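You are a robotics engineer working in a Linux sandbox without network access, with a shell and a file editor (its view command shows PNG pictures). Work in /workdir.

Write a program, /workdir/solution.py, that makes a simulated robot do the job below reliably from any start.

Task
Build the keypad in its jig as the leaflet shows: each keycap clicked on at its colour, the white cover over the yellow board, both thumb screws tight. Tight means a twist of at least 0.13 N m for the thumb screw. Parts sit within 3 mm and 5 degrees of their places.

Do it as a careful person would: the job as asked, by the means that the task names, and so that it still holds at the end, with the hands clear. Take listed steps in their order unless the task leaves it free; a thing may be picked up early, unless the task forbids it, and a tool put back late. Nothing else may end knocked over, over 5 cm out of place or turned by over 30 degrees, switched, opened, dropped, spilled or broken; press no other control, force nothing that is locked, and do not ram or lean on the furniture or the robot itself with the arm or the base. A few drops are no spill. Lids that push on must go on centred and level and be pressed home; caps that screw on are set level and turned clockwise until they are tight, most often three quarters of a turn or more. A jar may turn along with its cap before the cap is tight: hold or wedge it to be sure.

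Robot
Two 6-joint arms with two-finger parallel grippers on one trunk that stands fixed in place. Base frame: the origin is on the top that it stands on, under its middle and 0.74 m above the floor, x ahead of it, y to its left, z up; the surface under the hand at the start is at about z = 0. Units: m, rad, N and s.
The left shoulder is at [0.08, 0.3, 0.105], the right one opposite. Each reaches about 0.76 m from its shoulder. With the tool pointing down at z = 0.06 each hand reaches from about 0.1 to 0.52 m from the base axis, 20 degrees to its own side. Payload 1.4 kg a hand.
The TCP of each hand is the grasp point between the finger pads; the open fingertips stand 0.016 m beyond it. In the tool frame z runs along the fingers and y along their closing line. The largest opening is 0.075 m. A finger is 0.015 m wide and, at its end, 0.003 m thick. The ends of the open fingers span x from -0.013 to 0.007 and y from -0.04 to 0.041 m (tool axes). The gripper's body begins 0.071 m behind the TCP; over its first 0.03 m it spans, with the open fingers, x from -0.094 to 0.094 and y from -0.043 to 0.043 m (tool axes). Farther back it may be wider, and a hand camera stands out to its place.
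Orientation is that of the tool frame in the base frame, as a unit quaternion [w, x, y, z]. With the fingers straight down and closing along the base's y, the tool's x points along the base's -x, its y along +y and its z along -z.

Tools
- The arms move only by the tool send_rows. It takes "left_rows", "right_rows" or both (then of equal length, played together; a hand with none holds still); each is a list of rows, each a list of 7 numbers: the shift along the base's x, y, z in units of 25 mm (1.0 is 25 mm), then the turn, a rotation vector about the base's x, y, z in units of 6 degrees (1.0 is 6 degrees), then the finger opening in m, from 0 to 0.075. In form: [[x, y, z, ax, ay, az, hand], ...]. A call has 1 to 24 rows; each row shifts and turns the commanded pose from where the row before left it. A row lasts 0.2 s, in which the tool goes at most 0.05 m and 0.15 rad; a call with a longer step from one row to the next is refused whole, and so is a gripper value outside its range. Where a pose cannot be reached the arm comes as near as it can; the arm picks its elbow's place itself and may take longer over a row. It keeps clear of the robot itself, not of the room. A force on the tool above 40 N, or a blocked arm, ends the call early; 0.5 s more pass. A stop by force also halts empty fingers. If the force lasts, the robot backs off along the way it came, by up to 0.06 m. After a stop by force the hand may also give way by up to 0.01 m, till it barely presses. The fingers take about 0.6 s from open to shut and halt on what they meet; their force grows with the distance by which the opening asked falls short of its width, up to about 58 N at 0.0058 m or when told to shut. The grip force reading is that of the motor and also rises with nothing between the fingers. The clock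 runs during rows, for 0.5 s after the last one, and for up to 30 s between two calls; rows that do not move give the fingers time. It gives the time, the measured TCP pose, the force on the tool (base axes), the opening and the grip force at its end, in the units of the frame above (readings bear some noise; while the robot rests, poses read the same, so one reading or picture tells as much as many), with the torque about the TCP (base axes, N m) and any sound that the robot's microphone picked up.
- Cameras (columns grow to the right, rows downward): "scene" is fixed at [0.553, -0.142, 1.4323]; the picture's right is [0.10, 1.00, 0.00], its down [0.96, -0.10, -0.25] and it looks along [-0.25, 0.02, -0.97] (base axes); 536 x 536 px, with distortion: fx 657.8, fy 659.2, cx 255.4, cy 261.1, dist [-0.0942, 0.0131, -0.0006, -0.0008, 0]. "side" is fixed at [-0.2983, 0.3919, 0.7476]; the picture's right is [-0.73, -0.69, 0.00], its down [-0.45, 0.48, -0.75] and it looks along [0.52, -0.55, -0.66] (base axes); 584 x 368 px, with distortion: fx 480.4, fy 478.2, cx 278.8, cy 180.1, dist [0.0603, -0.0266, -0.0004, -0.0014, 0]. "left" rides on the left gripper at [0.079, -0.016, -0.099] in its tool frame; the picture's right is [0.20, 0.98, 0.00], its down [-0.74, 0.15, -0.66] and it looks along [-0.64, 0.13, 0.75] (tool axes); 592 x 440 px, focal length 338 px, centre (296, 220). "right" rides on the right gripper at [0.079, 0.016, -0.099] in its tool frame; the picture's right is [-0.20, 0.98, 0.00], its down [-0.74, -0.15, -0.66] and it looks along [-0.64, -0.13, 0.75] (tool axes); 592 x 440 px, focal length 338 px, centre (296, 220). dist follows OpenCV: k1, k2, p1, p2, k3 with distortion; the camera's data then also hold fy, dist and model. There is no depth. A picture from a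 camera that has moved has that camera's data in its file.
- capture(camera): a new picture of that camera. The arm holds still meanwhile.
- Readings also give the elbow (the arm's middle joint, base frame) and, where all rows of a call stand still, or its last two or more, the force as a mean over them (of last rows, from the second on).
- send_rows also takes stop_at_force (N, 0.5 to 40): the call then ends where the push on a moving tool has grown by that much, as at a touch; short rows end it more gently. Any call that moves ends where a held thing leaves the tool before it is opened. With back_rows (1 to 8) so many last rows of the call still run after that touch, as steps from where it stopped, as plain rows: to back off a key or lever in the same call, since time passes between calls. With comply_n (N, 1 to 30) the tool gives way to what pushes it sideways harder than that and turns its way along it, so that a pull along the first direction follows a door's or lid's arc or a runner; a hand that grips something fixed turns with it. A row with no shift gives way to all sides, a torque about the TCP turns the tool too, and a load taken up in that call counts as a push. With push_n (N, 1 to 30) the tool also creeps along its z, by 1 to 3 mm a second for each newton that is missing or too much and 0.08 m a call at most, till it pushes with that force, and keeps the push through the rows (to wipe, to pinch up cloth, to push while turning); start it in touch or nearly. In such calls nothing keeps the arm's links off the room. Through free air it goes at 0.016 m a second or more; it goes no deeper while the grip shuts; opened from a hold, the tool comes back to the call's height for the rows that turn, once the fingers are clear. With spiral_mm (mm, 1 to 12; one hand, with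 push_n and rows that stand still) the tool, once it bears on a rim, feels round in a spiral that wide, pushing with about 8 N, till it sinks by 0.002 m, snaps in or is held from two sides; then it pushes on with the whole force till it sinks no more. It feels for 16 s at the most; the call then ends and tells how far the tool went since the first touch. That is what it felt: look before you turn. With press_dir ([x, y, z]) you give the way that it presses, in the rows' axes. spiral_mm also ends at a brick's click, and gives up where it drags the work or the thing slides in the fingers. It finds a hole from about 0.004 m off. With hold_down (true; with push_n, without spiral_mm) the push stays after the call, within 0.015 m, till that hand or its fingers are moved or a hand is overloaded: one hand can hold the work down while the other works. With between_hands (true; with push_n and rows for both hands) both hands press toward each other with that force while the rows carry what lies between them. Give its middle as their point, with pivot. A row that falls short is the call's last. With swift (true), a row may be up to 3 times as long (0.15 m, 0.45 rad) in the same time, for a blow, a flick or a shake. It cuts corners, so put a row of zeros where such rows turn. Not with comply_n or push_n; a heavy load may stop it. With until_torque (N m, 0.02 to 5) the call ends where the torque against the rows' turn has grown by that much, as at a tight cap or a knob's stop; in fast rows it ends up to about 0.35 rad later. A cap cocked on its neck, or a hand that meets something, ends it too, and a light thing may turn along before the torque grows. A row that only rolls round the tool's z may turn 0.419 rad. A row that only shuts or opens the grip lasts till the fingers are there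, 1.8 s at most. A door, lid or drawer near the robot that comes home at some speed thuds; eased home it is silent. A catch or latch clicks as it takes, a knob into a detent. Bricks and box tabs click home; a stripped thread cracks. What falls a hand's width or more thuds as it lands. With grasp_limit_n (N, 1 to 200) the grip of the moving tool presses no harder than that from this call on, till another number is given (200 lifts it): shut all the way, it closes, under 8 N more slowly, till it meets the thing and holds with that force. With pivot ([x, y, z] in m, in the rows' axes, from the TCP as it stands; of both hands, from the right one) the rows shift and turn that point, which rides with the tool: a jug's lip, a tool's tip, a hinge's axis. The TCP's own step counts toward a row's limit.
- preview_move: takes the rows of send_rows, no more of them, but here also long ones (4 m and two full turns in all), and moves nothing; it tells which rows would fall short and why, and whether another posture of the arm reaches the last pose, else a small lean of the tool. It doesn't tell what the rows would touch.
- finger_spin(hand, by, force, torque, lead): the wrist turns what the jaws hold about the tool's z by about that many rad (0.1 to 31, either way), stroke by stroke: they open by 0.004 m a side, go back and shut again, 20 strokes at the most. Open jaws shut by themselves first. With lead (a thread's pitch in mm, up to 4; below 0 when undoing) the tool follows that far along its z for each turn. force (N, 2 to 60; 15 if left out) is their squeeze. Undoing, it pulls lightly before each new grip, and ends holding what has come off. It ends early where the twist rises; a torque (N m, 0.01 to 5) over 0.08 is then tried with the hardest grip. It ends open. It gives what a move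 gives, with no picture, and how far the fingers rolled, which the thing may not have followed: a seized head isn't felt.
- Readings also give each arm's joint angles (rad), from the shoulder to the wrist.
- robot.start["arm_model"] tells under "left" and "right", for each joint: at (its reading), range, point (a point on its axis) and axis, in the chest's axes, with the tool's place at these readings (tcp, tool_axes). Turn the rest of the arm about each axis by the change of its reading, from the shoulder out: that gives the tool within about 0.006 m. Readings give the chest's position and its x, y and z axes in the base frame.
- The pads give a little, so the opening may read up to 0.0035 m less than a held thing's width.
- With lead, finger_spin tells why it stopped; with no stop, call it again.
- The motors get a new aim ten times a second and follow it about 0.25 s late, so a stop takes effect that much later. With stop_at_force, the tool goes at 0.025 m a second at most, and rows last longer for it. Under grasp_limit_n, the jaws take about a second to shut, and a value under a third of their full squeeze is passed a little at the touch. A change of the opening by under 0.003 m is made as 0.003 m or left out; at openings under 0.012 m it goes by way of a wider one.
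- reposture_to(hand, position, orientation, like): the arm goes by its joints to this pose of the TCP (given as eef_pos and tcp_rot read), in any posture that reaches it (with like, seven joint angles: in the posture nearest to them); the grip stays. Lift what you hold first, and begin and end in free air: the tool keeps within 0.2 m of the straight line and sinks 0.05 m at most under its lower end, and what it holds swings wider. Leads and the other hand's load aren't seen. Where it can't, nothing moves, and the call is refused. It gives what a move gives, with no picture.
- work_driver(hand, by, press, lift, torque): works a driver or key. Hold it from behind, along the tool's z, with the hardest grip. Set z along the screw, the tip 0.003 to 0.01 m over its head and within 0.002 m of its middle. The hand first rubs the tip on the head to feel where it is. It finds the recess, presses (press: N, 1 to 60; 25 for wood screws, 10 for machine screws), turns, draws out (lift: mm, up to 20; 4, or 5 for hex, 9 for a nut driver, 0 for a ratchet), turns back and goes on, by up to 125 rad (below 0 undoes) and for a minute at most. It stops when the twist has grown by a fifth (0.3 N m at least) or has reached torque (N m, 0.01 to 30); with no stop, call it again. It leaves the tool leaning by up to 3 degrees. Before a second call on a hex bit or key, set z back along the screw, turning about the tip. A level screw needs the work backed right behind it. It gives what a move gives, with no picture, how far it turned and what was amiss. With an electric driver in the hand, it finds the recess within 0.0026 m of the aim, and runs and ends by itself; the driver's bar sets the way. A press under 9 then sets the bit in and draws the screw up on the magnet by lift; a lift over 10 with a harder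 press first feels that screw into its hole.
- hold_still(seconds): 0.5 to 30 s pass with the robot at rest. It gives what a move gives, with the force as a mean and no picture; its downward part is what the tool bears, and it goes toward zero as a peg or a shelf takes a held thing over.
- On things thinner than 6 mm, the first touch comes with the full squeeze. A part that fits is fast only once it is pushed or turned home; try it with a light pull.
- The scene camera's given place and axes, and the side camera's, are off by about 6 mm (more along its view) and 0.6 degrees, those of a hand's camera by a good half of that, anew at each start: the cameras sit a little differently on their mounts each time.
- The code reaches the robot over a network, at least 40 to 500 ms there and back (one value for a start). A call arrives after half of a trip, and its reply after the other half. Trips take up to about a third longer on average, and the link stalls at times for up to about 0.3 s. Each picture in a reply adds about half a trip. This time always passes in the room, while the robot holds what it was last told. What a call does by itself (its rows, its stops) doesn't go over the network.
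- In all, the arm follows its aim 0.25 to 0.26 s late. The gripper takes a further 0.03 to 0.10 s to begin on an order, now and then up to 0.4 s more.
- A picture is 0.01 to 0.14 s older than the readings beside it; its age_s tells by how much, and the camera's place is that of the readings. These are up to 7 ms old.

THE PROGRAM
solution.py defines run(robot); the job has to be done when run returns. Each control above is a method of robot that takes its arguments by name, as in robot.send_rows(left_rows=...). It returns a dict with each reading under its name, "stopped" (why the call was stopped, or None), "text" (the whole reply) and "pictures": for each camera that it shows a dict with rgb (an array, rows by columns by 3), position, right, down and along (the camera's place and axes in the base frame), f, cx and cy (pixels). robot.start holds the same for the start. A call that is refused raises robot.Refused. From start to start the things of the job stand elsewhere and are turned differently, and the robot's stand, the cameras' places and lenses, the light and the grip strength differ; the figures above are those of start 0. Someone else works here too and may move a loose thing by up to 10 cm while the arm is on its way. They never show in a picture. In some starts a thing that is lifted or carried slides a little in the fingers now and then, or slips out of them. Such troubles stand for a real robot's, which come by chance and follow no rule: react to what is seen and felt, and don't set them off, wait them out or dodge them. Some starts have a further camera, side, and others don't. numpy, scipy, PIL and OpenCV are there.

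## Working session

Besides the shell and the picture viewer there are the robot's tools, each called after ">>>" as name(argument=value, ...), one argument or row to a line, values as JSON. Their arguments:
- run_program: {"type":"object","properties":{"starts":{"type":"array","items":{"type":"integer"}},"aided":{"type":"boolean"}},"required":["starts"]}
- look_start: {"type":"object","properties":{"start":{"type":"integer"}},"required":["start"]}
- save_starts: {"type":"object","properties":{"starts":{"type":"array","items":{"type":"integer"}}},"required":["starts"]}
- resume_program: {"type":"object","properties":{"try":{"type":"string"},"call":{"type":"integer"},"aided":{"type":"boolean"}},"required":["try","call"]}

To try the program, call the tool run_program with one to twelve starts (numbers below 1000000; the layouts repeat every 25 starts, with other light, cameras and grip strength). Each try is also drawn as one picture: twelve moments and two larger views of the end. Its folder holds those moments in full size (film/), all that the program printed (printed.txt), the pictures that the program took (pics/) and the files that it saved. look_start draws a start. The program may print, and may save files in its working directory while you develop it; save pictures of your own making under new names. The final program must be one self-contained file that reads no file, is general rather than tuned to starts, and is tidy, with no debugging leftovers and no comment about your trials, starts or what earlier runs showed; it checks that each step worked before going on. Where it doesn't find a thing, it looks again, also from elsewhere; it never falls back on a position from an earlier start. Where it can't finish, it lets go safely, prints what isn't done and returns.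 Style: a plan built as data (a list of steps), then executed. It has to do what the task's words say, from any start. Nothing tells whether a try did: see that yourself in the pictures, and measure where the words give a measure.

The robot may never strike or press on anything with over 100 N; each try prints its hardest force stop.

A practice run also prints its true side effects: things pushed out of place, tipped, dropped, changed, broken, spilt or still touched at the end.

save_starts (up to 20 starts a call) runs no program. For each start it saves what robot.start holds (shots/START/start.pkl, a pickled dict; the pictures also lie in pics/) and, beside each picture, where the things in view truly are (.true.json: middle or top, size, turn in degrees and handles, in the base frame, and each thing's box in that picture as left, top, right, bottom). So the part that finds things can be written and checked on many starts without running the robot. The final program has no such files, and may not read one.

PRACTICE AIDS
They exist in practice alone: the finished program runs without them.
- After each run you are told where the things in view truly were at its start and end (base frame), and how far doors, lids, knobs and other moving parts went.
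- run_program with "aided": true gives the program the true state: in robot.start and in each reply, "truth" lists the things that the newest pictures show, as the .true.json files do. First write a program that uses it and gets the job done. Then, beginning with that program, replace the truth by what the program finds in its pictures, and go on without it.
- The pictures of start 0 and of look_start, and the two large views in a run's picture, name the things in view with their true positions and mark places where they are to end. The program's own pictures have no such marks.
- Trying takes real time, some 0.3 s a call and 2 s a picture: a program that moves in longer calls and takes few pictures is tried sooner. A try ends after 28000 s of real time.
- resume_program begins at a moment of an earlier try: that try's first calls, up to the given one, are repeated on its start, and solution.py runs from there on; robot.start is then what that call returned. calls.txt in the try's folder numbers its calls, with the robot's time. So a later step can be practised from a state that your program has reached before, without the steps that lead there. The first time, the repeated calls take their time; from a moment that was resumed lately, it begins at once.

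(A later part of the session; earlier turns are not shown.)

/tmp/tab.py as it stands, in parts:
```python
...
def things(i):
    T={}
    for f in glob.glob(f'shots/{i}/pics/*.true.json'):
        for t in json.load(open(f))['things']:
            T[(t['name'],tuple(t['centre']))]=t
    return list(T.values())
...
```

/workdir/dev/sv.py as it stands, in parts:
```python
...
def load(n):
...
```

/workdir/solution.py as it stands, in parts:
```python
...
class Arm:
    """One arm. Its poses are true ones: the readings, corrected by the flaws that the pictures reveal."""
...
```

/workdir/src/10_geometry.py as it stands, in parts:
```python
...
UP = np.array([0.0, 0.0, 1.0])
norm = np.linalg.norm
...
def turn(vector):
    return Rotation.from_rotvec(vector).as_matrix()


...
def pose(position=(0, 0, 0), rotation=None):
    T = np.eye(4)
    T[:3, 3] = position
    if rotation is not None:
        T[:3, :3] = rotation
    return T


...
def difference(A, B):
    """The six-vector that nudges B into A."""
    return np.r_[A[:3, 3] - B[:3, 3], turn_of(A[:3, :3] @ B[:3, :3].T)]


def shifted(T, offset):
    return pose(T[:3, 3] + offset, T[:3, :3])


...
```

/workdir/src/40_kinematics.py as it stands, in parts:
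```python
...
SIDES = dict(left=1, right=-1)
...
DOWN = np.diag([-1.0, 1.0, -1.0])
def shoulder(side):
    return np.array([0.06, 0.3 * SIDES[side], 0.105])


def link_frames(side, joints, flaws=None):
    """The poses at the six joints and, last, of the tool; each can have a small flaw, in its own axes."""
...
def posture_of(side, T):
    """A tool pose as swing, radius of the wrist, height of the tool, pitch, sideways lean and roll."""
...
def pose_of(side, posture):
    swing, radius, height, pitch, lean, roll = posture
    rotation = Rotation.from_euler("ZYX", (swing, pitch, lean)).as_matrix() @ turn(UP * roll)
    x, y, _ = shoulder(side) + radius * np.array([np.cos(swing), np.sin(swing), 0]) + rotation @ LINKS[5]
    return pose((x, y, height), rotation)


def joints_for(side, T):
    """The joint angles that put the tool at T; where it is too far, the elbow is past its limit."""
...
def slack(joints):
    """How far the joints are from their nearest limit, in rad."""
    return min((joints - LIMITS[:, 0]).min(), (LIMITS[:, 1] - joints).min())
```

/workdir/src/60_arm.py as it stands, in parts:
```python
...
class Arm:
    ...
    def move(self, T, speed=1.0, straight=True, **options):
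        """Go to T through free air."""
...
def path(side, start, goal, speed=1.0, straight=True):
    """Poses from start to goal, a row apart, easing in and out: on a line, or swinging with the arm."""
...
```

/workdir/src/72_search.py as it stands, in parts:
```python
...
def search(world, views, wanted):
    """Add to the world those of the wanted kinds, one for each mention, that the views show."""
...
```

```bash
cd /workdir; cat src/70_world.py src/72_search.py
```

```text
# ---------------------------------------------------------------- what is known of the table

class Thing:
    """A part: at pose T on the table, or at pose grip in the tool frame of its holder."""

    def __init__(self, kind, T, doubt):
        self.kind, self.T, self.doubt, self.holder, self.grip = kind, T, doubt, None, None

    def correct(self, step):
        self.T = nudged(self.T, step)

    @property
    def place(self):
        return self.holder.T @ self.grip if self.holder else self.T


def fit_noise(view, shape, T):
    """The covariance of a fit's errors that more edge points would not average out."""
    pixel = norm(T[:3, 3]) / view.focal[0]
    blur = 0.5 * pixel / shape.radius
    return block_diag(np.eye(3) * (0.0001 + 0.3 * pixel) ** 2 + np.outer(T[:3, 3], T[:3, 3]) * blur ** 2,
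                      np.eye(3) * (0.0015 + blur) ** 2)


class World:
    """One Kalman filter over the flaws of the arms and cameras and the poses of the things."""

    def __init__(self, eyes):
        self.cov, self.slots, self.things = np.zeros((0, 0)), {}, []
        for eye in eyes:
            self.enrol(eye)

    def enrol(self, member):
        self.slots[member] = np.arange(len(member.doubt)) + len(self.cov)
        self.cov = block_diag(self.cov, np.diag(member.doubt ** 2))

    def add(self, kind, T, doubt):
        thing = Thing(kind, T, doubt)
        self.enrol(thing)
        self.things.append(thing)
        return thing

    def forget(self, thing):
        self.things.remove(thing)
        del self.slots[thing]
        kept = np.concatenate(list(self.slots.values()))
        self.cov = self.cov[np.ix_(kept, kept)]
        self.slots = {member: np.searchsorted(kept, slots) for member, slots in self.slots.items()}

    def of(self, kind):
        return [thing for thing in self.things if thing.kind is kind]

    def fade(self, slots, share, doubt):
        """Keep only a share of what was learnt about these states, and add doubt."""
        self.cov[slots] *= share
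        self.cov[:, slots] *= share
        self.cov[slots, slots] += doubt ** 2

    def relocate(self, thing, T, doubt):
        thing.T = T
        self.fade(self.slots[thing], 0.0, doubt)

    def loosen(self, thing, doubt):
        self.fade(self.slots[thing], 1.0, doubt)

    def camera(self, view):
        return view.eye.frames(view.joints)[-1] @ view.eye.mount

    def scene(self, view, without=None):
        """The things as shapes in the camera's axes."""
        into = inverse(self.camera(view))
        return [(thing.kind.shape, inverse(view.eye.mount) @ thing.grip if thing.holder is view.eye else into @ thing.place)
                for thing in self.things if thing is not without]

    def wander(self, view):
        arm = view.eye
        if view.joints is not None and view.joints is not arm.last_seen:
            share = np.exp(-0.05 - norm(view.joints - arm.last_seen) / 0.4)
            arm.error[-1] *= share
            self.fade(self.slots[arm][-6:], share, arm.doubt[-6:] * np.sqrt(1 - share ** 2))
            arm.last_seen = view.joints

    def match(self, view, thing, T, cov):
        """Fit the thing near pose T in the camera's axes, where cov tells how far off that may be."""
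        shape, others, scale = thing.kind.shape, self.scene(view, thing), view.focal[0] / max(norm(T[:3, 3]), 0.1)
        sideways = np.eye(3) - np.outer(unit(T[:3, 3]), unit(T[:3, 3]))
        slide = np.sqrt(np.linalg.eigvalsh(sideways @ cov[:3, :3] @ sideways)[-1])
        reach = 2.5 * scale * np.hypot(slide, 0.5 * shape.radius * np.sqrt(np.trace(cov[3:, 3:])))
        reaches, fits = (8, 5, 3, 2, 2) if reach > 5 else (5, 3, 2, 2), []
        for look in thing.kind.looks:
            rough = best_shifts(view, look, T, int(min(reach, 50)), others)[0] if reach > 9 else T
            fits.append(fit(view, look, rough, np.linalg.inv(cov), others, reaches, T))
        found = max(fits, key=lambda found: found.score)
        step = difference(found.T, T)
        if step @ np.linalg.solve(cov, step) > 36 or found.count < 12:
            found.score = 0.0
        return found

    def observe(self, view, thing, least=0.5):
        """Correct all beliefs by where the view shows the thing, if it does; gives the fit."""
        self.wander(view)
        camera = self.camera(view)
        T, H = inverse(camera) @ thing.T, np.zeros((6, len(self.cov)))
        H[:, self.slots[thing]] = np.eye(6)
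        H[:, self.slots[view.eye]] = -np.hstack([lever(thing.T[:3, 3] - F[:3, 3]) @ both(F[:3, :3])
                                                 for F in view.eye.frames(view.joints)])
        H = both(camera[:3, :3].T) @ H
        link = self.cov @ H.T
        cov = H @ link + fit_noise(view, thing.kind.shape, T)
        found = self.match(view, thing, T, cov)
        if found.score >= least:
            step = link @ np.linalg.solve(cov, difference(found.T, T))
            for member, slots in self.slots.items():
                member.correct(step[slots])
            self.cov -= link @ found.information @ np.linalg.solve(np.eye(6) + cov @ found.information, link.T)
            self.cov = (self.cov + self.cov.T) / 2
        return found

    def observe_held(self, view, thing, slip, least=0.5):
        """Correct the grip by where the view shows the held thing; slip is its doubt in the tool's axes."""
        into = inverse(view.eye.mount)
        axes = both(into[:3, :3]) @ lever(thing.grip[:3, 3] - (0, 0, 0.012)) * slip
        T = into @ thing.grip
        cov = axes @ axes.T + fit_noise(view, thing.kind.shape, T)
        found = self.match(view, thing, T, cov)
        if found.score >= least:
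            thing.grip = view.eye.mount @ nudged(T, axes @ axes.T @ np.linalg.solve(cov, difference(found.T, T)))
        return found



# ---------------------------------------------------------------- finding things on the table

CELL = 0.003
CELLS = np.stack(np.meshgrid(np.arange(-0.48, 0.75, CELL), np.arange(-0.72, 0.75, CELL), indexing="ij"), -1)
WOOD = tone(PALETTE[MATERIAL["wood"]])


def closeness(hues, hue, width):
    return np.exp(-0.5 * (norm(hues - hue, axis=-1) / width) ** 2)


def table_hue(views):
    """The commonest warm hue in the views of one camera."""
    hues, hue = np.vstack([view.tones()[::6, ::6, 1:][view.free[::6, ::6] > 0] for view in views]), WOOD[1:] * 1.2
    for width in (0.05, 0.04, 0.03, 0.02, 0.02):
        hue = np.average(hues, 0, closeness(hues, hue, width) + 1e-12)
    return hue


def contrast(view, hue):
    """The picture's tones, less those of the bare table nearby."""
    tones = view.tones()
    bright, bare = tones[::4, ::4, 0], closeness(tones[::4, ::4, 1:], hue, 0.035) * view.free[::4, ::4] + 1e-9
    near = (cv2.GaussianBlur(bright * bare, (0, 0), 9) + 0.02 * np.average(bright, None, bare)) / (
        cv2.GaussianBlur(bare, (0, 0), 9) + 0.02)
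    return np.float32(np.dstack([tones[..., 0] - cv2.resize(near, tones.shape[1::-1]), tones[..., 1:] - hue]))


class Overhead:
    """What some views show on a level plane, cell by cell, and where any of them sees the bare table."""

    def __init__(self, world, views, level):
        points = np.dstack([CELLS, np.full(CELLS.shape[:2], level)]).astype(np.float32)
        total, self.bare = np.zeros(CELLS.shape[:2] + (7,), np.float32), np.zeros(CELLS.shape[:2], np.float32)
        hues = {eye: table_hue([view for view in views if view.eye is eye]) for eye in {view.eye for view in views}}
        for view in views:
            camera = world.camera(view)
            seen = apply(inverse(camera).astype(np.float32), points)
            pixels, far = view.pixels(seen).astype(np.float32), norm(seen, axis=-1)
            shown = view.shows(pixels) & (seen[..., 2] > 0) & (camera[2, 3] > 0.3 * far)
            for leaflet in world.of(LEAFLET):
                into = inverse(leaflet.T) @ camera
                shown[shown] = LEAFLET.shape.cast(into[:3, 3], unit(seen[shown]) @ into[:3, :3].T)[1] < 0
            values, far = cv2.remap(contrast(view, hues[view.eye]), pixels, None, cv2.INTER_LINEAR)[shown], far[shown, None]
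            total[shown] += np.c_[values, values ** 2, far ** 0] * (view.focal[0] / 1000) ** 2 * camera[2, 3] ** 3 / far ** 5
            self.bare[shown] = np.maximum(self.bare[shown], closeness(values[:, 1:], 0, 0.035))
        self.layers = total / (total[..., 6:] + 0.02)
        for x, y, length, width in FEET:
            self.layers[(abs(CELLS - (x, y)) < (length / 2, width / 2)).all(-1)] = 0

    def places(self, kind, most, near=(0, 0), within=0.8):
        """Where it looks most like this kind of thing, as (likeness, pose), best first."""
        layers, step = self.layers, 1 if kind.round else 2
        if kind is LEAFLET:
            hidden = (1 - self.bare)[..., None] * np.float32(tone(PALETTE[MATERIAL["paper"]]) - WOOD)
            layers = np.dstack([hidden, hidden ** 2, np.ones_like(self.bare)])
        layers, cells = layers if kind.round else cv2.pyrDown(layers), CELLS[::step, ::step]
        tones, around = template(kind.shape, step, 0.006 if kind.round else 0.07 if kind is LEAFLET else 0.012)
        care = np.float32([0.1 if kind is SCREW else 1, 1, 1])
        best, angle = np.zeros(cells.shape[:2], np.float32), np.zeros(cells.shape[:2])
        for degrees in range(0, 1 if kind.round else 360, 5):
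            spin = cv2.getRotationMatrix2D(((len(around) - 1) / 2,) * 2, degrees, 1)
            expected, cover = (cv2.warpAffine(image, spin, around.shape) for image in (tones, around))
            power = expected ** 2 @ care
            score = 2 * sum(slide(layers[..., c], expected[..., c] * care[c]) for c in range(3)) / (
                slide(layers[..., 3:6] @ care, cover) + slide(layers[..., 6], 0.7 * power) + 0.3 * power.sum())
            angle[score > best] = np.radians(degrees)
            best = np.maximum(best, score)
        if kind is not LEAFLET:
            best *= cv2.blur(self.bare, (41, 41))[::step, ::step] > 0.2
        best *= norm(cells - near[:2], axis=-1) < within
        places = []
        for _ in range(most):
            cell = np.unravel_index(best.argmax(), best.shape)
            places.append((float(best[cell]), flat(*cells[cell], angle[cell])))
            best[norm(cells - cells[cell], axis=-1) < max(0.02, 0.5 * kind.shape.radius)] = 0
        return places


def slide(image, kernel):
    return cv2.filter2D(image, -1, kernel, borderType=cv2.BORDER_CONSTANT)


def template(shape, step, rim):
    """The contrast that the shape shows from above, and the cells that it and a rim of table cover."""
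    size = step * int((norm(shape.corners[:, :2], axis=1).max() + rim) / CELL / step + 1)
    steps = np.arange(-size, size + 1) * CELL
    points = np.stack(np.meshgrid(steps, steps, [0.0], indexing="ij"), -1).reshape(-1, 3)
    material = shape.cast(100 * UP, unit(points - 100 * UP))[1].reshape(len(steps), -1)
    tones = np.float32((tone(PALETTE[material]) - WOOD) * (material >= 0)[..., None])
    around = np.float32(cv2.distanceTransform(np.uint8(material < 0), cv2.DIST_L2, 3) * CELL <= rim)
    return cv2.GaussianBlur(tones, (0, 0), 0.7 * step)[::step, ::step].copy(), around[::step, ::step].copy()


def best_views(world, views, thing):
    """The views that show some of the thing, those that show it whole and large first."""
    def merit(view):
        points = apply(inverse(world.camera(view)) @ thing.T, thing.kind.shape.points[::5])
        share = (view.shows(view.pixels(points)) & (points[:, 2] > 0)).mean()
        return share ** 2 * np.sqrt(view.focal[0] / norm(points.mean(0))) * (share > 0.1)

    merits = {view: merit(view) for view in views}
    return sorted((view for view in views if merits[view] > 0), key=merits.get, reverse=True)


def evidence(world, views, thing):
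    """How well the best views bear out that the thing is where it is believed to be."""
    fits = [world.observe(view, thing, least=np.inf) for view in best_views(world, views, thing)[:3]]
    scores = sorted((found.score for found in fits if found.count or len(fits) < 2), reverse=True)[:2]
    return float(np.mean(scores)) if scores else 0.0


def gland_evidence(world, views, T):
    """How much of a cable gland the views show on a case at T."""
    hold = np.diag(doubt(1, 1, 0.1, 0.1) ** -2)
    fits = [[fit(view, shape, inverse(world.camera(view)) @ T, hold, [(CASE.shape, inverse(world.camera(view)) @ T)], (3, 2, 2))
             for shape in GLANDS] for view in views]
    return sum(max(found.score ** 2 * found.count for found in group) for group in fits)


def standing(world, kind, T):
    """The poses that a thing found at about T may have."""
    if kind is SCREW:
        holes = [block.T @ flat(0.022 * end, 0, 0, 0.004) for block in world.of(BLOCK) for end in ENDS]
        return [hole for hole in holes if norm(hole[:2, 3] - T[:2, 3]) < 0.016] or [T]
    turns = (0, np.pi) if kind in (JIG, BOARD, COVER) else (0,)
    return [T @ flat(0, 0, yaw, z) for yaw in turns for z in ((0.013, 0) if kind is BOARD else (0,))]


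def search(world, views, wanted):
    """Add to the world those of the wanted kinds, one for each mention, that the views show."""
    wanted, candidates = list(wanted), []
    for level in {kind.level for kind in wanted}:
        overhead = Overhead(world, views, level)
        for kind in {kind for kind in wanted if kind.level == level}:
            near = (world.of(JIG)[0].T[:2, 3], 0.45) if kind is LEAFLET else ()
            candidates += [(score, kind, T) for score, T in overhead.places(kind, 8 if kind.round else 4, *near)]
    if SCREW in wanted:
        candidates += [(0.5, SCREW, block.T @ flat(0.022 * end, 0)) for block in world.of(BLOCK) for end in ENDS]
    for score, kind, T in sorted(candidates, key=lambda candidate: -candidate[0] - (not candidate[1].round)):
        taken = [thing for thing in world.things if not (thing.holder or (kind, thing.kind) in ((SCREW, BLOCK), (BOARD, REST)))]
        if kind not in wanted or score < 0.25 or any(
                thing.kind.shape.distance(apply(inverse(thing.T), T[None, :3, 3]) * (1, 1, 0) + 0.002 * UP) < 0.004
                + 0.008 * thing.kind.round for thing in taken):
            continue
        rough = doubt(4, 0.2, 0.05, 0.01) if kind.round else doubt(20 if kind in (JIG, LEAFLET) else 7, 0.2, 0.05, 4)
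        thing, tried = world.add(kind, T, rough), []
        for thing.T in standing(world, kind, T):
            tried.append((evidence(world, views, thing), thing.T))
        proof, thing.T = max(tried, key=lambda trial: trial[0])
        LOG.append((kind.name, round(score, 2), (T[:2, 3] * 1000).round(), [round(t[0], 2) for t in tried]))
        if proof < 0.5:
            world.forget(thing)
            continue
        wanted.remove(kind)
        shown = best_views(world, views, thing)
        for view in shown:
            world.observe(view, thing)
        if kind is CASE:
            LOG.append([gland_evidence(world, shown[:6], T) for T in (thing.T, thing.T @ flat(0, 0, np.pi))])
            thing.T = max(thing.T, thing.T @ flat(0, 0, np.pi), key=lambda T: gland_evidence(world, shown[:6], T))
    return wanted
LOG=[]
```

```bash
cd /workdir; cat dev/base.py dev/sv.py dev/debug.py dev/mk.sh; echo ------; cat /tmp/body.py; echo -----; cat /tmp/t25.py; echo ----; cat /tmp/ex.py; echo ---; cat /tmp/tab.py; ls runs | tail -20; ls runs/019* | head -30
```

```text
import glob,json,pickle,sys,os
for _f in sorted(glob.glob('/workdir/src/*.py')):
    exec(compile(open(_f).read(),_f,'exec'))
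from mont import mont
np.set_printoptions(precision=2,suppress=True,linewidth=170)
def loadpic(f):
    j=json.load(open(f[:-4]+'.json')); j['rgb']=cv2.imread(f)[:,:,::-1].copy(); return j
def draw(view,items,scale=2,gamma=1.0,crop=None):
    im=(255*(view.rgb/255)**gamma).astype(np.uint8)[:,:,::-1]
    im=cv2.resize(im,None,fx=scale,fy=scale,interpolation=cv2.INTER_CUBIC)
    for it in items:
        sh,T=it[:2]; o=Outline(view,sh,T,*it[2:],most=2000)
        if len(o.points)==0: continue
        at,n,off,al=o.search(T,2)
        for p,f,a in zip(at,off,al):
            q=(p+0.5)*scale-0.5
            cv2.circle(im,(int(q[0]*16),int(q[1]*16)),int(7*scale),(0,255,0) if a>0 and abs(f)<1 else (255,0,255),-1,cv2.LINE_AA,4)
    if crop: im=im[int(crop[1]*scale):int(crop[3]*scale),int(crop[0]*scale):int(crop[2]*scale)]
    return im
# offline access to survey data
from base import *
sys.path.insert(0,'/tmp')
def unpack(p):
    p=dict(p); p['rgb']=cv2.imdecode(p['rgb'],1); return p
class Fake:
    pass
def starts(): return sorted(int(f.split('_start')[1].split('/')[0]) for f in glob.glob('/workdir/runs/*/survey.pkl') if int(f.split('/')[3][:3])>=19)
def load(n):
    start,log=pickle.load(open(sorted(glob.glob(f'/workdir/runs/*_start{n}/survey.pkl'))[-1],'rb'))
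    r=Fake(); r.start=dict(start,pictures={k:unpack(p) for k,p in start['pictures'].items()})
    arms={h:Arm(r,h) for h in SIDES}; cam=FixedCamera(r,'scene',list(arms.values())); views=[]
    views.append(cam.view_of(r.start['pictures']['scene']))
    for h,a in arms.items(): a.calibrate(r.start['pictures'][h]); views.append(a.view_of(r.start['pictures'][h]))
    truth={}
    for h,rep,p,tr in log:
        if h=='scene': v=cam.view_of(unpack(p))
        else: arms[h].note(rep); v=arms[h].view_of(unpack(p))
        views.append(v)
        for t in (tr['things'] if isinstance(tr,dict) else tr or []): truth[(t['name'],tuple(t['centre']))]=t
    return r,arms,cam,World([*arms.values(),cam]),views,list(truth.values())
# ---- dev only
import pickle as _pk, time as _time, os as _os
np.set_printoptions(precision=1,suppress=True,linewidth=200)
DBG=dict(n=0,calls=0)
def fmt(T): return f'[{T[0,3]*1e3:.1f} {T[1,3]*1e3:.1f} {T[2,3]*1e3:.1f} yaw {np.degrees(heading(T)):.1f} tilt {np.degrees(tilt(T)):.1f}]'
def six(d): return f'{d[:3]*1e3}{np.degrees(d[3:])}'
def dbg_draw(view,shape,T,others,label):
    if not hasattr(view,'dbg'):
        view.dbg=cv2.resize((255*(view.rgb/255)**0.8).astype(np.uint8)[:,:,::-1],None,fx=2,fy=2,interpolation=cv2.INTER_CUBIC); view.lines=0
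    o=Outline(view,shape,T,others,most=1500)
    if len(o.points):
        at,n,off,al=o.search(T,2)
        for p,f,a in zip(at,off,al):
            q=(p+0.5)*2-0.5; cv2.circle(view.dbg,(int(q[0]*16),int(q[1]*16)),14,(0,255,0) if a>0 and abs(f)<1 else (255,0,255),-1,cv2.LINE_AA,4)
    view.lines+=1; cv2.putText(view.dbg,label,(5,26*view.lines),0,0.8,(0,0,255),2)
    _os.makedirs('dbg',exist_ok=True); cv2.imwrite(f'dbg/{getattr(view,"n",0):03d}.jpg',view.dbg)
_match=World.match
def _m(self,view,thing,T,cov):
    f=_match(self,view,thing,T,cov)
    if not DBG.get('quiet'): dbg_draw(view,thing.kind.shape,f.T,self.scene(view,thing),f'{getattr(view,"n",0)} {thing.kind.name} {f.score:.2f} {f.count}')
    return f
World.match=_m
for _c in (Arm,FixedCamera):
    def _wrap(f):
        def g(self):
            v=f(self); v.n=DBG['calls']; return v
        return g
    _c.capture=_wrap(_c.capture)
class Spy:
    def __init__(s,r): s.r=r; s.start=r.start; s.Refused=r.Refused; s.truth=r.start.get('truth')
    def __getattr__(s,k):
        def f(**kw):
            o=getattr(s.r,k)(**kw); DBG['calls']+=1; s.truth=o.get('truth',s.truth); s.last=o
            if k!='capture':
                extra={x:o[x] for x in o if not x.startswith(('left_','right_','chest','left joints','right joints')) and x not in('clock','text','truth','pictures','stops so far') and not x.startswith('stopped in') and o[x] is not None}
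                if extra: print('   call',DBG['calls'],k,extra)
            return o
        return f
import io as _io
class _P(_pk.Pickler):
    def persistent_id(s,o):
        if isinstance(o,Spy): return 'robot'
        if isinstance(o,Kind): return 'K:'+o.name
        if isinstance(o,type) and globals().get(o.__name__) is o and o.__module__==__name__: return 'C:'+o.__name__
class _U(_pk.Unpickler):
    def persistent_load(s,p):
        if p=='robot': return s.robot
        if p[:2]=='C:': return globals()[p[2:]]
        return {k.name:k for k in list(globals().values())+list(CAPS.values()) if isinstance(k,Kind)}[p[2:]]
def save_ck(obj):
    with open(f'ck{DBG["calls"]:04d}.pkl','wb') as f: _P(f).dump(obj)
    print('CK',DBG['calls'])
def load_ck(robot,run,call):
    import glob
    u=_U(open(glob.glob(f'/workdir/runs/{run}*/ck{call:04d}.pkl')[0],'rb')); u.robot=Spy(robot); DBG['calls']=call
    return u.load()
REC=[]
_play=Arm.play
def _p(self,poses,still=1,**o):
    q0,a0=self.joints,self.aim; r=_play(self,poses,still,**o)
    REC.append(dict(side=self.side,q0=q0,a0=a0,q=self.joints,aim=self.aim,F=self.force,M=np.array(self.reply[self.side+'_wrist_torque']),o=o,n=len(poses),call=DBG['calls'],want=getattr(self,'_want',None))); self._want=None
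    with open('rec.pkl','wb') as f: _pk.dump(REC,f)
    return r
Arm.play=_p
_cmd=Arm.command
def _c2(self,j): self._want=j; return _cmd(self,j)
Arm.command=_c2
#!/bin/bash
# usage: mk.sh body.py  -> solution.py from the src parts plus a body
cd /workdir; cat src/[0-8]*.py "$@" > solution.py; python3 -m py_compile solution.py
------
import pickle
def pack(p):
    p=dict(p); p['rgb']=cv2.imencode('.png',np.asarray(p['rgb']))[1]; return p
def run(robot):
    arms={h:Arm(robot,h) for h in SIDES}; log=[]
    start=dict(robot.start); start['pictures']={k:pack(p) for k,p in start['pictures'].items()}
    for h in sorted(SIDES,key=lambda h:-SIDES[h]*arms[h].joints[0]*-1):
        a=arms[h]; a.opening=0.004
        for sw,r in ((10,.19),(-25,.19),(-55,.19),(-82,.19),(-50,.3),(-15,.3),(20,.3),(50,.19)):
            a.move(pose_of(h,(np.radians(sw)*SIDES[h],r,0.15,np.pi,0,0)),straight=False)
            o=robot.capture(camera=h); log.append((h,a.reply,pack(o['pictures'][h]),o.get('truth')))
    o=robot.capture(camera='scene'); log.append(('scene',None,pack(o['pictures']['scene']),o.get('truth')))
    pickle.dump((start,log),open('survey.pkl','wb'))
-----
import sys,time; sys.path.insert(0,'/workdir/dev')
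from sv import *
f=lambda T:f'({T[0,3]*1e3:.0f},{T[1,3]*1e3:.0f},{T[2,3]*1e3:.0f},{np.degrees(heading(T)):.0f})'
verbose='v' in sys.argv
os.makedirs('/workdir/dev/worlds',exist_ok=True)
for n in [int(a) for a in sys.argv[1:] if a.isdigit()] or starts():
    r,arms,cam,w,views,truth=load(n); views=[v for v in views if v.joints is None or posture_of(v.eye.side,link_frames(v.eye.side,v.joints)[-1])[1]<0.25]
    t0=time.time(); LOG.clear(); miss=[]
    for wanted in ([JIG],[LEAFLET],[CASE,BOARD,COVER,BLOCK],[SCREW]*2+[*CAPS.values()]*2): miss+=search(w,views,wanted)
    out=[]
    for t in w.things:
        key={'case':'keypad case','board':'keypad board','cover':'cover'}.get(t.kind.name,t.kind.name)
        c=[q for q in truth if q['name'].endswith(key)]
        if not c: out.append(t.kind.name+f(t.T)); continue
        P=apply(t.T,(0.0065*(t.kind is CASE),0,0)); q=min(c,key=lambda q:norm(P[:2]-q['centre'][:2])); e=norm(P[:2]-q['centre'][:2])*1e3; dy=0 if t.kind.round else np.degrees(wrap(heading(t.T)-np.radians(q['yaw'])))
        if t.kind in (LEAFLET,BLOCK): dy=(dy+90)%180-90
        if e>5 or abs(dy)>2 or t.kind is LEAFLET: out.append(f'{t.kind.name}{f(t.T)} ERR {e:.0f}mm {dy:.0f}deg')
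    print(n,f'{time.time()-t0:.0f}s','MISSING',[k.name for k in miss],out,'gland',[np.round(l) for l in LOG if isinstance(l,list)])
    if verbose: print('   ',*[f'{l[0][:6]} {l[1]} {l[3]};' for l in LOG if isinstance(l,tuple)])
    pickle.dump(([(t.kind.name,t.T) for t in w.things],{h:a.error for h,a in arms.items()},Overhead(w,views,0.008).bare),open(f'/workdir/dev/worlds/{n}.pkl','wb'))
----
def tool(x,y,z,yaw,lean=0.0):
    "fingertips at x,y,z; camera looks along yaw"
    return pose((x,y,z),turn(UP*yaw)@turn([0,-lean,0])@DOWN)@pose((0,0,-0.016))
class X:
    def __init__(s,robot,init):
        s.r=Spy(robot); s.arms={h:Arm(s.r,h) for h in SIDES}; s.w=World(s.arms.values()); s.t={}
        for h,a in s.arms.items(): print('calib',a.calibrate(robot.start['pictures'][h]))
        for n,(k,x,y,yaw,z,sd) in init.items(): s.t[n]=s.w.add(k,flat(x*MM,y*MM,np.radians(yaw),z*MM),doubt(sd,0.2,0.05,0.01 if k.round else sd/3))
    def look(s,a,*names,least=0.45):
        v=a.capture(); out=[]
        for n in names:
            t=s.t[n]
            if t.holder: f=s.w.observe_held(v,t,np.r_[0.7*MM,0.3*MM,0.7*MM,np.radians([0.3,0.4,0.3])],least); out.append(f'{n} held {f.score:.2f} {fmt(t.place)}')
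            else: f=s.w.observe(v,t,least); out.append(f'{n} {f.score:.2f} {fmt(t.T)}')
        print(v.n,*out)
    def pick(s,a,n,G,also=(),extra=0.014,**kw):
        t=s.t[n]; a.opening=min(OPEN,t.kind.width+extra)
        a.move(shifted(t.T@G,UP*0.07),straight=False); s.look(a,n,*also)
        a.move(shifted(t.T@G,UP*0.03)); s.look(a,n,*also)
        a.move(t.T@G,0.3); a.settle(t.T@G); s.look(a,n,*also); a.settle(t.T@G,within=0.001)
        print('  at grasp',six(difference(a.T,t.T@G)),a.force)
        a.opening=0.0; a.play([],still=2,**kw); t.holder,t.grip=a,inverse(a.T)@t.T; a.held=t; t.grip[1,3]*=0.2
        print('  width',a.width,a.reply[a.side+'_gripper_force'],a.force); s.look(a,n)
        a.move(shifted(a.T,UP*0.05),0.4); s.look(a,n); print('  grip',six(difference(t.grip,inverse(G))),a.width)
    def hover(s,a,n,goal,h,also,settle=True):
        t=s.t[n]; T=lambda:shifted(goal()@inverse(t.grip),UP*h)
        a.move(T(),0.5)
        if settle: a.settle(T(),apply(t.grip,[(x,0,0) for x in ((0,) if t.kind.round else (-0.09,0.09))]),0.0007)
        s.look(a,*also,n); print('  off',six(difference(t.place,goal())),'F',a.force)
    def press(s,a,n,goal,steps,also=()):
        t=s.t[n]
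        for d in steps:
            S=link_frames(a.side,a.aim)[-1]; a.play(path(a.side,S,shifted(S,-UP*d*MM),0.05),still=2)
            print('  press',d,six(difference(t.place,goal())),'F',a.force,'cmd',(link_frames(a.side,a.aim)[-1]-a.reading)[:3,3]*1e3)
        s.look(a,*also,n); print('  off',six(difference(t.place,goal())))
    def release(s,a,n,extra=0.012):
        t=s.t[n]; P=t.place; a.opening=min(OPEN,t.kind.width+extra); a.play([],still=2); t.holder=a.held=None
        s.w.relocate(t,P,doubt(1.5,1.5,0.1 if t.kind.round else 1,0.01 if t.kind.round else 1)); a.move(shifted(a.T,UP*0.05),0.4); s.look(a,n)
    def push(s,a,n,goal,also=(),rows=5,**kw):
        t=s.t[n]; c=a.reply['clock']; a.play([],still=rows,press_dir=[0,0,-1],**kw); a.aim=a.joints
        print('  pushed',kw,six(difference(t.place,goal())),'F',a.force,round(a.reply['clock']-c,1)); print('  ',[l for l in a.reply['text'].split('\n') if not l.startswith(('left','right','chest','clock'))])
        s.look(a,*also,n); print('  off',six(difference(t.place,goal())))
_mv=Arm.move
def _mv2(self,T,*a,**k):
    assert slack(self.joints_at(T))>0.01,(fmt(T),self.joints_at(T))
    return _mv(self,T,*a,**k)
Arm.move=_mv2
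---
import json,glob,pickle,numpy as np,os
def things(i):
    T={}
    for f in glob.glob(f'shots/{i}/pics/*.true.json'):
        for t in json.load(open(f))['things']:
            T[(t['name'],tuple(t['centre']))]=t
    return list(T.values())
if __name__=='__main__':
  for i in range(25):
    T=things(i)
    d=pickle.load(open(f'shots/{i}/start.pkl','rb'))
    print('==',i,list(d['pictures']),'L',d['left_eef_pos'],'R',d['right_eef_pos'],'cam',d['pictures']['scene']['position'],d['pictures']['scene']['f'], d['pictures']['left']['f'])
    for n in ['grey keypad case','yellow keypad board','white keypad cover','thumb screw']:
        print('   ',n[:6],[(t['centre'],t['yaw'],t['tilt']) for t in T if t['name']==n])
    k=np.array([t['centre'] for t in T if 'keycap' in t['name']])
    print('    caps',len(k),k.min(0),k.max(0),'tilts',set(t['tilt'] for t in T if 'keycap' in t['name']), 'others',set(t['name'] for t in T if not any(s in t['name'] for s in ['keycap','keypad','thumb','board rest'])))
005_start0
006_start0
007_start0
008_start2
009_start2
010_start2
011_start2
012_start2
013_start2
014_start2
015_start2
016_start2
017_start2
018_start2
019_start25
019_start26
019_start28
019_start29
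019_start31
019_start33
runs/019_start25:
calls.txt
film
film.png
pics
printed.txt
solution.py
survey.pkl

runs/019_start26:
calls.txt
film
film.png
pics
printed.txt
solution.py
survey.pkl

runs/019_start28:
calls.txt
film
film.png
pics
printed.txt
solution.py
survey.pkl

runs/019_start29:
calls.txt
film
```

```bash
cd /workdir; python3 - <<'E'
import sys; sys.path.insert(0,'/tmp')
from tab import *
T=things(0)
for t in T[:3]+[t for t in T if 'leaf' in t['name'] or 'rest' in t['name']]: print({k:v for k,v in t.items() if k!='box'})
print(set(t['name'] for i in range(25) for t in things(i)))
f=lambda t:f"({t['centre'][0]*1e3:.0f},{t['centre'][1]*1e3:.0f},{t['yaw']:.0f})"
for i in range(25):
    T=things(i); s=f'{i}'
    for k,n in (('J','jig'),('Ca','case'),('B','keypad board'),('Co','cover'),('L','leaflet'),('S','thumb screw')):
        s+=f' {k}'+''.join(f(t) if k!='S' else f"({t['centre'][0]*1e3:.0f},{t['centre'][1]*1e3:.0f})" for t in T if t['name'].endswith(n))
    k=np.array([t['centre'] for t in T if 'keycap' in t['name']])
    print(s,len(k),(k.min(0)[:2]*1e3).round(),(k.max(0)[:2]*1e3).round())
E
```

```text
{'name': 'grey keypad case', 'centre': [0.152, -0.003, 0.016], 'size': [0.257, 0.056, 0.031], 'yaw': 98.0, 'tilt': 0, 'foot_top_z': [0.0, 0.031]}
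{'name': 'yellow keypad board', 'centre': [0.274, 0.174, 0.019], 'size': [0.19, 0.046, 0.012], 'yaw': -94.0, 'tilt': 0, 'foot_top_z': [0.013, 0.025]}
{'name': 'white keypad cover', 'centre': [0.471, 0.225, 0.011], 'size': [0.244, 0.056, 0.023], 'yaw': 29.0, 'tilt': 0, 'foot_top_z': [0.0, 0.023]}
{'name': 'board rest', 'centre': [0.274, 0.174, 0.007], 'size': [0.17, 0.05, 0.013], 'yaw': -94.0, 'tilt': 0, 'foot_top_z': [0.0, 0.013]}
{'white keypad cover', 'red keycap', 'black keycap', 'board rest', 'orange keycap', 'yellow keypad board', 'blue keycap', 'thumb screw', 'grey keypad case', 'screw block', 'leaflet', 'green keycap'}
0 J Ca(152,-3,98) B(274,174,-94) Co(471,225,29) L S(412,-399)(401,-441) 10 [ 161. -534.] [ 336. -195.]
1 J Ca(96,142,-154) B(237,353,-96) Co(366,164,89) L S(191,-95)(440,-285) 9 [ 135. -458.] [ 355. -168.]
2 J Ca(158,92,-81) B(242,360,-96) Co(499,341,158) L S(386,-223)(382,-267) 10 [ 171. -381.] [365. -25.]
3 J Ca(234,172,-92) B(237,449,-119) Co(461,549,32) L(586,165,-89) S(509,-124)(458,-76) 10 [ 169. -261.] [392.  76.]
4 J Ca(214,207,-101) B(159,456,-65) Co(367,508,-89) L S(376,-130)(433,-79) 10 [  67. -234.] [386.  41.]
5 J Ca(186,192,-106) B(179,452,-88) Co(491,464,12) L S(531,-89)(385,-172) 10 [  79. -272.] [393.   9.]
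6 J Ca(218,-49,-103) B(222,197,-85) Co(423,61,-95) L S(385,-378)(354,-318) 10 [ 120. -528.] [ 440. -236.]
7 J Ca(229,-64,-94) B(263,179,-89) Co(433,257,52) L S(387,-411)(382,-455) 10 [  54. -640.] [ 414. -245.]
8 J Ca(206,216,100) B(219,473,-125) Co(406,473,-67) L(595,172,-91) S(450,80)(452,1) 9 [ 153. -211.] [333.  42.]
9 J Ca(194,182,107) B(207,515,-59) Co(526,533,-149) L(509,188,-87) S(336,-31)(542,-90) 10 [ 156. -230.] [445.   7.]
10 J Ca(161,-107,109) B(262,185,-65) Co(467,94,150) L S(397,-308)(390,-352) 10 [ 135. -590.] [ 425. -270.]
11 J Ca(124,8,-97) B(191,410,-56) Co(439,526,-27) L(507,202,-88) S(404,-105)(410,-203) 10 [ 199. -284.] [343. -53.]
12 J Ca(227,194,-91) B(202,430,-126) Co(391,376,-63) L(590,192,-90) S(434,31)(512,-99) 10 [ 111. -179.] [483.  74.]
13 J Ca(219,215,-78) B(182,496,-67) Co(468,428,-12) L S(409,-61)(421,-104) 10 [ 115. -262.] [438.  -3.]
14 J Ca(207,153,85) B(270,486,-90) Co(469,529,82) L(597,160,-87) S(379,-129)(438,-3) 10 [ 110. -305.] [415.  49.]
15 J Ca(114,80,100) B(281,322,-117) Co(408,397,-88) L S(474,-49)(462,-92) 10 [  64. -233.] [501. 111.]
16 J Ca(256,95,93) B(-94,-132,80) Co(-343,69,40) L S(224,418)(240,459) 10 [175. 182.] [414. 509.]
17 J Ca(102,150,-17) B(209,406,-57) Co(425,437,140) L S(194,-34)(344,-201) 10 [  30. -266.] [308.  -4.]
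18 J Ca(176,-106,-54) B(222,172,-52) Co(470,161,-97) L S(265,-356)(370,-483) 10 [  96. -492.] [ 357. -260.]
19 J Ca(188,198,-88) B(219,502,-102) Co(396,574,-115) L(603,233,-95) S(407,-58)(472,-14) 10 [ 115. -303.] [479.  73.]
20 J Ca(166,139,-92) B(171,484,-102) Co(462,573,-73) L(567,192,-83) S(418,10)(510,-162) 10 [ 134. -243.] [444.  44.]
21 J Ca(206,117,102) B(234,484,-95) Co(450,583,-144) L(500,207,-92) S(442,-98)(451,-141) 10 [ 165. -289.] [361. -15.]
22 J Ca(245,137,-89) B(216,402,-85) Co(472,524,176) L(553,200,-89) S(509,-85)(404,-13) 10 [ 124. -278.] [469.  86.]
23 J Ca(192,177,97) B(229,493,-100) Co(509,482,-59) L(538,89,-95) S(380,-23)(396,-139) 10 [ 146. -313.] [401.   9.]
24 J Ca(214,161,-100) B(149,461,-71) Co(480,465,84) L S(426,-101)(411,-142) 10 [  62. -300.] [425. -17.]
```

View /workdir/start0/pics/000_scene.png

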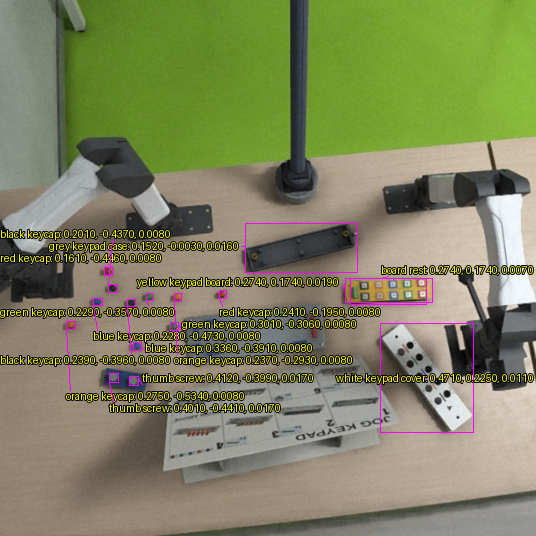

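```bash
cd /workdir; python3 - <<'E'
import sys; sys.path.insert(0,'/tmp')
from tab import *
for i in range(25):
    T=[t for t in things(i) if 'keycap' in t['name'] or 'thumb' in t['name']]
    o=[]
    for t in T:
        c=np.array(t['centre'][:2]); r=np.linalg.norm(c-(0.06,-0.3)); l=np.linalg.norm(c-(0.06,0.3)); p=np.linalg.norm(c)
        if min(r,l)<0.135 or p<0.15 or min(r,l)>0.49: o.append(f"{t['name'][:5]}({c[0]*1e3:.0f},{c[1]*1e3:.0f}) r{r*1e3:.0f} l{l*1e3:.0f} p{p*1e3:.0f}")
    if o: print(i,*o,sep=' | ')
E
grep -rl "preview" runs/*/calls.txt | head; grep -h -A3 -i "preview\|short" runs/*/printed.txt | head -30
```

```text
1 | orang(154,-210) r130 l519 p260 | black(135,-310) r76 l615 p338
4 | green(67,41) r341 l259 p79
5 | blue (122,-50) r258 l355 p132 | orang(79,-171) r130 l471 p188 | thumb(531,-89) r516 l611 p538
6 | green(155,-236) r115 l544 p282 | blue (123,-388) r108 l691 p407
8 | thumb(452,1) r494 l493 p452
9 | thumb(542,-90) r526 l620 p549
10 | black(156,-307) r96 l615 p344
12 | blue (111,-50) r255 l354 p122 | thumb(512,-99) r495 l603 p521
13 | red k(115,-81) r226 l385 p141
14 | green(110,49) r353 l256 p120
16 | red k(175,345) r655 l123 p387 | blue (188,307) r620 l128 p360
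17 | red k(126,-23) r285 l330 p128 | green(83,-4) r297 l305 p83
18 | green(125,-260) r76 l564 p288 | blue (174,-302) r114 l613 p349
19 | green(147,16) r328 l297 p148 | blue (115,-90) r217 l394 p146 | thumb(472,-14) r502 l518 p472
21 | orang(165,-289) r106 l598 p333
22 | black(135,-30) r280 l338 p138 | thumb(509,-85) r498 l591 p516
23 | red k(181,-257) r128 l570 p314
24 | blue (62,-50) r250 l350 p80
left hand out of reach, approached as far as the arm can: row 3 (row 3: joint 4 at its end (1 is at the shoulder); short by 0.015 m and 0.0 rad)
right_eef_pos: [0.1572, -0.5372, 0.1315]
right_tcp_rot: [-0.005, 0.004, 1.0, 0.002]
right_ft_force: [1.0, 0.1, -0.2]
--
   call 76 send_rows {'left hand out of reach, approached as far as the arm can': 'row 8 (row 8: joint 4 at its end (1 is at the shoulder); short by 0.022 m and 0.07 rad)'}
77 cover 0.93 [499.5 340.8 0.0 yaw 158.1 tilt 0.0]
   call 78 send_rows {'left hand out of reach, approached as far as the arm can': 'row 2 (row 2: joint 4 at its end (1 is at the shoulder); short by 0.011 m and 0.035 rad)'}
79 cover 0.94 [499.4 340.7 0.0 yaw 158.1 tilt 0.0]
84 cover 0.00 [499.4 340.7 0.0 yaw 158.1 tilt 0.0]
  at grasp [-2.6 -0.7 -2.4][-0.5  0.3 -0.1] [ 2.1 -0.6 -1. ]
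--
   call 90 send_rows {'left hand out of reach, approached as far as the arm can': 'row 3 (row 3: joint 4 at its end (1 is at the shoulder); short by 0.019 m and 0.0 rad)'}
91 cover held 0.00 [499.1 339.8 19.4 yaw 158.1 tilt 0.3]
  grip [-1.4  0.2 -1.4][-0.3 -0.1  0.1] 0.0177
   call 92 send_rows {'left hand out of reach, approached as far as the arm can': 'row 1 (row 1: joint 4 at its end (1 is at the shoulder); short by 0.011 m and 0.017 rad)'}
   call 93 send_rows {'stopped': 'stopped in row 15 (left hand): the force on the tool passed its limit at 40 N (the readings are from after the stop); the commanded pose is now the measured one', 'stops so far': '1, the hardest at 40 N', 'stopped in row 15 (left hand)': 'the force on the tool passed its limit at 40 N (the readings are from after the stop); the commanded pose is now the measured one'}
   call 94 send_rows {'stops so far': '1, the hardest at 40 N'}
95 cover held 0.00 [360.1 381.3 6.0 yaw -90.7 tilt 2.1]
```

```bash
cd /workdir; cp /tmp/body.py dev/survey_body.py; cp /tmp/ex.py /tmp/t25.py /tmp/tab.py dev/; cat > /tmp/prev.py <<'E'
import pickle
def tool(x,y,z,yaw,lean=0.0,side=0.0):
    return pose((x,y,z),turn(UP*yaw)@turn([0,-lean,0])@turn([side,0,0])@DOWN)@pose((0,0,-0.016))
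def run(robot):
    arms={h:Arm(robot,h) for h in SIDES}; log=[]
    park=lambda h:arms[h].move(pose_of(h,(np.radians(60)*SIDES[h],0.19,0.15,np.pi,0,0)),straight=False)
    park('left'); park('right'); shown=0
    for h,x,y in (('right',0.135,-0.31),('right',0.156,-0.307),('right',0.174,-0.302),('right',0.062,-0.05),('right',0.083,-0.004),('left',0.067,0.041),('left',0.125,-0.26),('left',0.135,-0.31)):
        a=arms[h]; a.opening=0.025
        sw=np.arctan2(y-shoulder(h)[1],x-0.06)
        a.move(pose_of(h,(np.clip(sw,-0.9,0.9),0.25,0.12,np.pi,0,0)),straight=False)
        S=link_frames(h,a.aim)[-1]; ok=[]
        for lean in (-36,-24,-12,0,12,24,36):
            for yaw in range(0,360,20):
                T=tool(x,y,0.007,np.radians(yaw),np.radians(lean))
                if slack(joints_for(h,T))<0.02: continue
                a0,b0=posture_of(h,S),posture_of(h,shifted(T,UP*0.02))
                mid=b0.copy(); mid[1]=min(max(b0[1],0.25),0.42); mid[2]=0.1
                P=[pose_of(h,a0+(mid-a0)*s) for s in (0.33,0.66,1)]+[pose_of(h,(mid+b0)/2),pose_of(h,b0),T]
                rows=[];last=S
                for Q in P:
                    d=difference(Q,last); rows.append([*(d[:3]/0.025),*(np.degrees(d[3:])/6),0.025]); last=Q
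                o=robot.preview_move(**{h+'_rows':rows})
                log.append((h,x,y,lean,yaw,P,o['text'],{k:v for k,v in o.items() if k not in('text','truth')}))
        park(h)
    pickle.dump(log,open('prev.pkl','wb'))
E
dev/mk.sh /tmp/prev.py
```

```text
(no output)
```

>>> run_program(
  starts=[2],
  aided=true,
)

```text
start 2: the program ran to its end; ended at 253 s after 557 calls; force stops 0; side effects: none; picture: runs/020_start2/film.png
truly, at the start (base frame, m): grey keypad case middle [0.158, 0.092, 0.016], turned -81.0 degrees; yellow keypad board middle [0.242, 0.36, 0.019], turned -96.0 degrees; white keypad cover middle [0.499, 0.341, 0.011], turned 158.0 degrees; red keycap middle [0.235, -0.154, 0.008], turned -179.0 degrees; red keycap middle [0.365, -0.093, 0.008], turned -102.0 degrees; green keycap middle [0.262, -0.025, 0.008], turned -97.0 degrees; green keycap middle [0.299, -0.225, 0.008], turned -15.0 degrees; blue keycap middle [0.238, -0.245, 0.008], turned -120.0 degrees; blue keycap middle [0.205, -0.1, 0.008], turned -179.0 degrees; orange keycap middle [0.263, -0.118, 0.008], turned -115.0 degrees; orange keycap middle [0.171, -0.381, 0.008], turned -149.0 degrees; black keycap middle [0.273, -0.174, 0.008], turned -167.0 degrees; black keycap middle [0.183, -0.173, 0.008], turned -75.0 degrees; thumb screw middle [0.386, -0.223, 0.017], turned -96.0 degrees; thumb screw middle [0.382, -0.267, 0.017], turned -96.0 degrees; screw block middle [0.384, -0.245, 0.007], turned -96.0 degrees
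truly, at the end (base frame, m): grey keypad case middle [0.158, 0.092, 0.016], turned -81.0 degrees; yellow keypad board middle [0.242, 0.36, 0.019], turned -96.0 degrees; white keypad cover middle [0.499, 0.341, 0.011], turned 158.0 degrees; red keycap middle [0.235, -0.154, 0.008], turned -179.0 degrees; red keycap middle [0.365, -0.093, 0.008], turned -102.0 degrees; green keycap middle [0.262, -0.025, 0.008], turned -97.0 degrees; green keycap middle [0.299, -0.225, 0.008], turned -15.0 degrees; blue keycap middle [0.238, -0.245, 0.008], turned -120.0 degrees; blue keycap middle [0.205, -0.1, 0.008], turned -179.0 degrees; orange keycap middle [0.263, -0.118, 0.008], turned -115.0 degrees; orange keycap middle [0.171, -0.381, 0.008], turned -149.0 degrees; black keycap middle [0.273, -0.174, 0.008], turned -167.0 degrees; black keycap middle [0.183, -0.173, 0.008], turned -75.0 degrees; thumb screw middle [0.386, -0.223, 0.017], turned -96.0 degrees; thumb screw middle [0.382, -0.267, 0.017], turned -96.0 degrees; board rest middle [0.242, 0.36, 0.007], turned -96.0 degrees
```

```bash
cd /workdir; python3 - <<'E'
import pickle,re,collections
log=pickle.load(open('runs/020_start2/prev.pkl','rb'))
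c=collections.Counter(re.sub(r'[-\d.]+','#',l[6])[:330] for l in log)
for k,v in c.most_common(6): print(v,repr(k))
print(log[0][7]); print([l[7] for l in log if 'itself' in l[6] or 'own' in l[6]][:1])
E
```

```text
155 'every row is in reach'
133 "right hand would fall short: row #, # (row #: the arm would meet the robot's body; short by # m and # rad; no clear posture reaches the last pose from here; it does with the tool turned by [#, #, #] rad about the base axes)"
52 "right hand would fall short: row #, # (row #: the arm would meet the robot's body; short by # m and # rad; no clear posture reaches the last pose from here)"
30 "right hand would fall short: row #, #, #, # (row #: the arm would meet the robot's body; short by # m and # rad; no clear posture reaches the last pose from here)"
22 "right hand would fall short: row # (row #: the arm would meet the robot's body; short by # m and # rad; no clear posture reaches the last pose from here; it does with the tool turned by [#, #, #] rad about the base axes)"
21 "right hand would fall short: row #, #, #, # (row #: the arm would meet the robot's body; short by # m and # rad; no clear posture reaches the last pose from here; it does with the tool turned by [#, #, #] rad about the base axes)"
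{'stopped': None, 'right hand would fall short': 'row 3, 5, 6 (row 3: joint 4 at its end (1 is at the shoulder); short by 0.011 m and 0.105 rad; no clear posture reaches the last pose from here; it does with the tool turned by [-0.157, 0.192, 0.105] rad about the base axes)', 'pictures': {}}
[]
```

```bash
cd /workdir; python3 - <<'E'
import pickle,re,collections
log=pickle.load(open('runs/020_start2/prev.pkl','rb'))
g=collections.defaultdict(dict)
for h,x,y,lean,yaw,P,text,o in log:
    if 'every row' in text: s='#'
    else:
        rows=[int(r) for r in re.search(r'row ([\d, ]+) \(',text).group(1).split(',')]
        s=('o' if 6 not in rows else 'b' if 'body' in text else 'j' if 'joint' in text else '?')
    g[h,x,y][lean,yaw]=s
for k,d in g.items():
    print(k)
    for lean in (-36,-24,-12,0,12,24,36):
        s=''.join(d.get((lean,y),'.') for y in range(0,360,20))
        if s.strip('.'): print(f'  {lean:4d}',s)
print(set(re.sub(r'[-\d.]+','#',l[6].split('(row')[1].split(';')[0]) for l in log if '(row' in l[6]))
E
```

```text
('right', 0.135, -0.31)
   -36 jjbbbbbb..bbbb##oo
   -24 bbbbbbbbb.bbbbb##b
   -12 bbbbbbbb..bbbbbbbb
     0 bbbbbbbb...bbbbbbb
    12 bbbbbb......bbbbbb
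    24 bbbbb.........bbbb
    36 bbb.............b.
('right', 0.156, -0.307)
   -36 oo#b#bbbb.bbb###oo
   -24 bbbb#bbbb.bbbb####
   -12 bbb#bbbbb.bbbbb##b
     0 bbbbbbb....bbbbb#b
    12 bbbbbb......bbbbbb
    24 bbbbb........bbbbb
    36 bbbb...........bbb
('right', 0.174, -0.302)
   -36 oo####bbb.bbb####o
   -24 ######bbb.bbb#####
   -12 bbb###bb...bb#####
     0 bbb###b.....b####b
    12 bbb###.......##b#b
    24 bbbb#........##bbb
    36 bbbb...........bbb
('right', 0.062, -0.05)
   -36 ##oo..jbbbbb....##
   -24 ###ojjbbbbbb....##
   -12 ####bbbbbbbb....##
     0 b###bbbbbbb......b
    12 #b##bbbbbbb......b
    24 bb###b###b........
    36 bbbbbb####........
('right', 0.083, -0.004)
   -36 #oo....jbbbb....##
   -24 ##oooojbbbbb....##
   -12 ######bbbbb.....##
     0 bb####bbbbb......#
    12 bb####bbbbb......b
    24 b#bb######.......b
    36 bbbb######........
('left', 0.067, 0.041)
   -36 ###....bbbbjj..oo#
   -24 ###....bbbbbjjjo##
   -12 ###....bbbbbbbb###
     0 bb......bbbbbbb#b#
    12 ob......bbbbbbb#bb
    24 b........b##bbb#bb
    36 b........####b#bbb
('left', 0.125, -0.26)
   -36 ..b.....b.........
   -24 ..b.....?.........
    24 .............b?b..
    36 ...........bbbb??.
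('left', 0.135, -0.31)
    36 .............???..
{' #: the arm would meet the other arm', ' #: joint # at its end (# is at the shoulder)', " #: the arm would meet the robot's body"}
```

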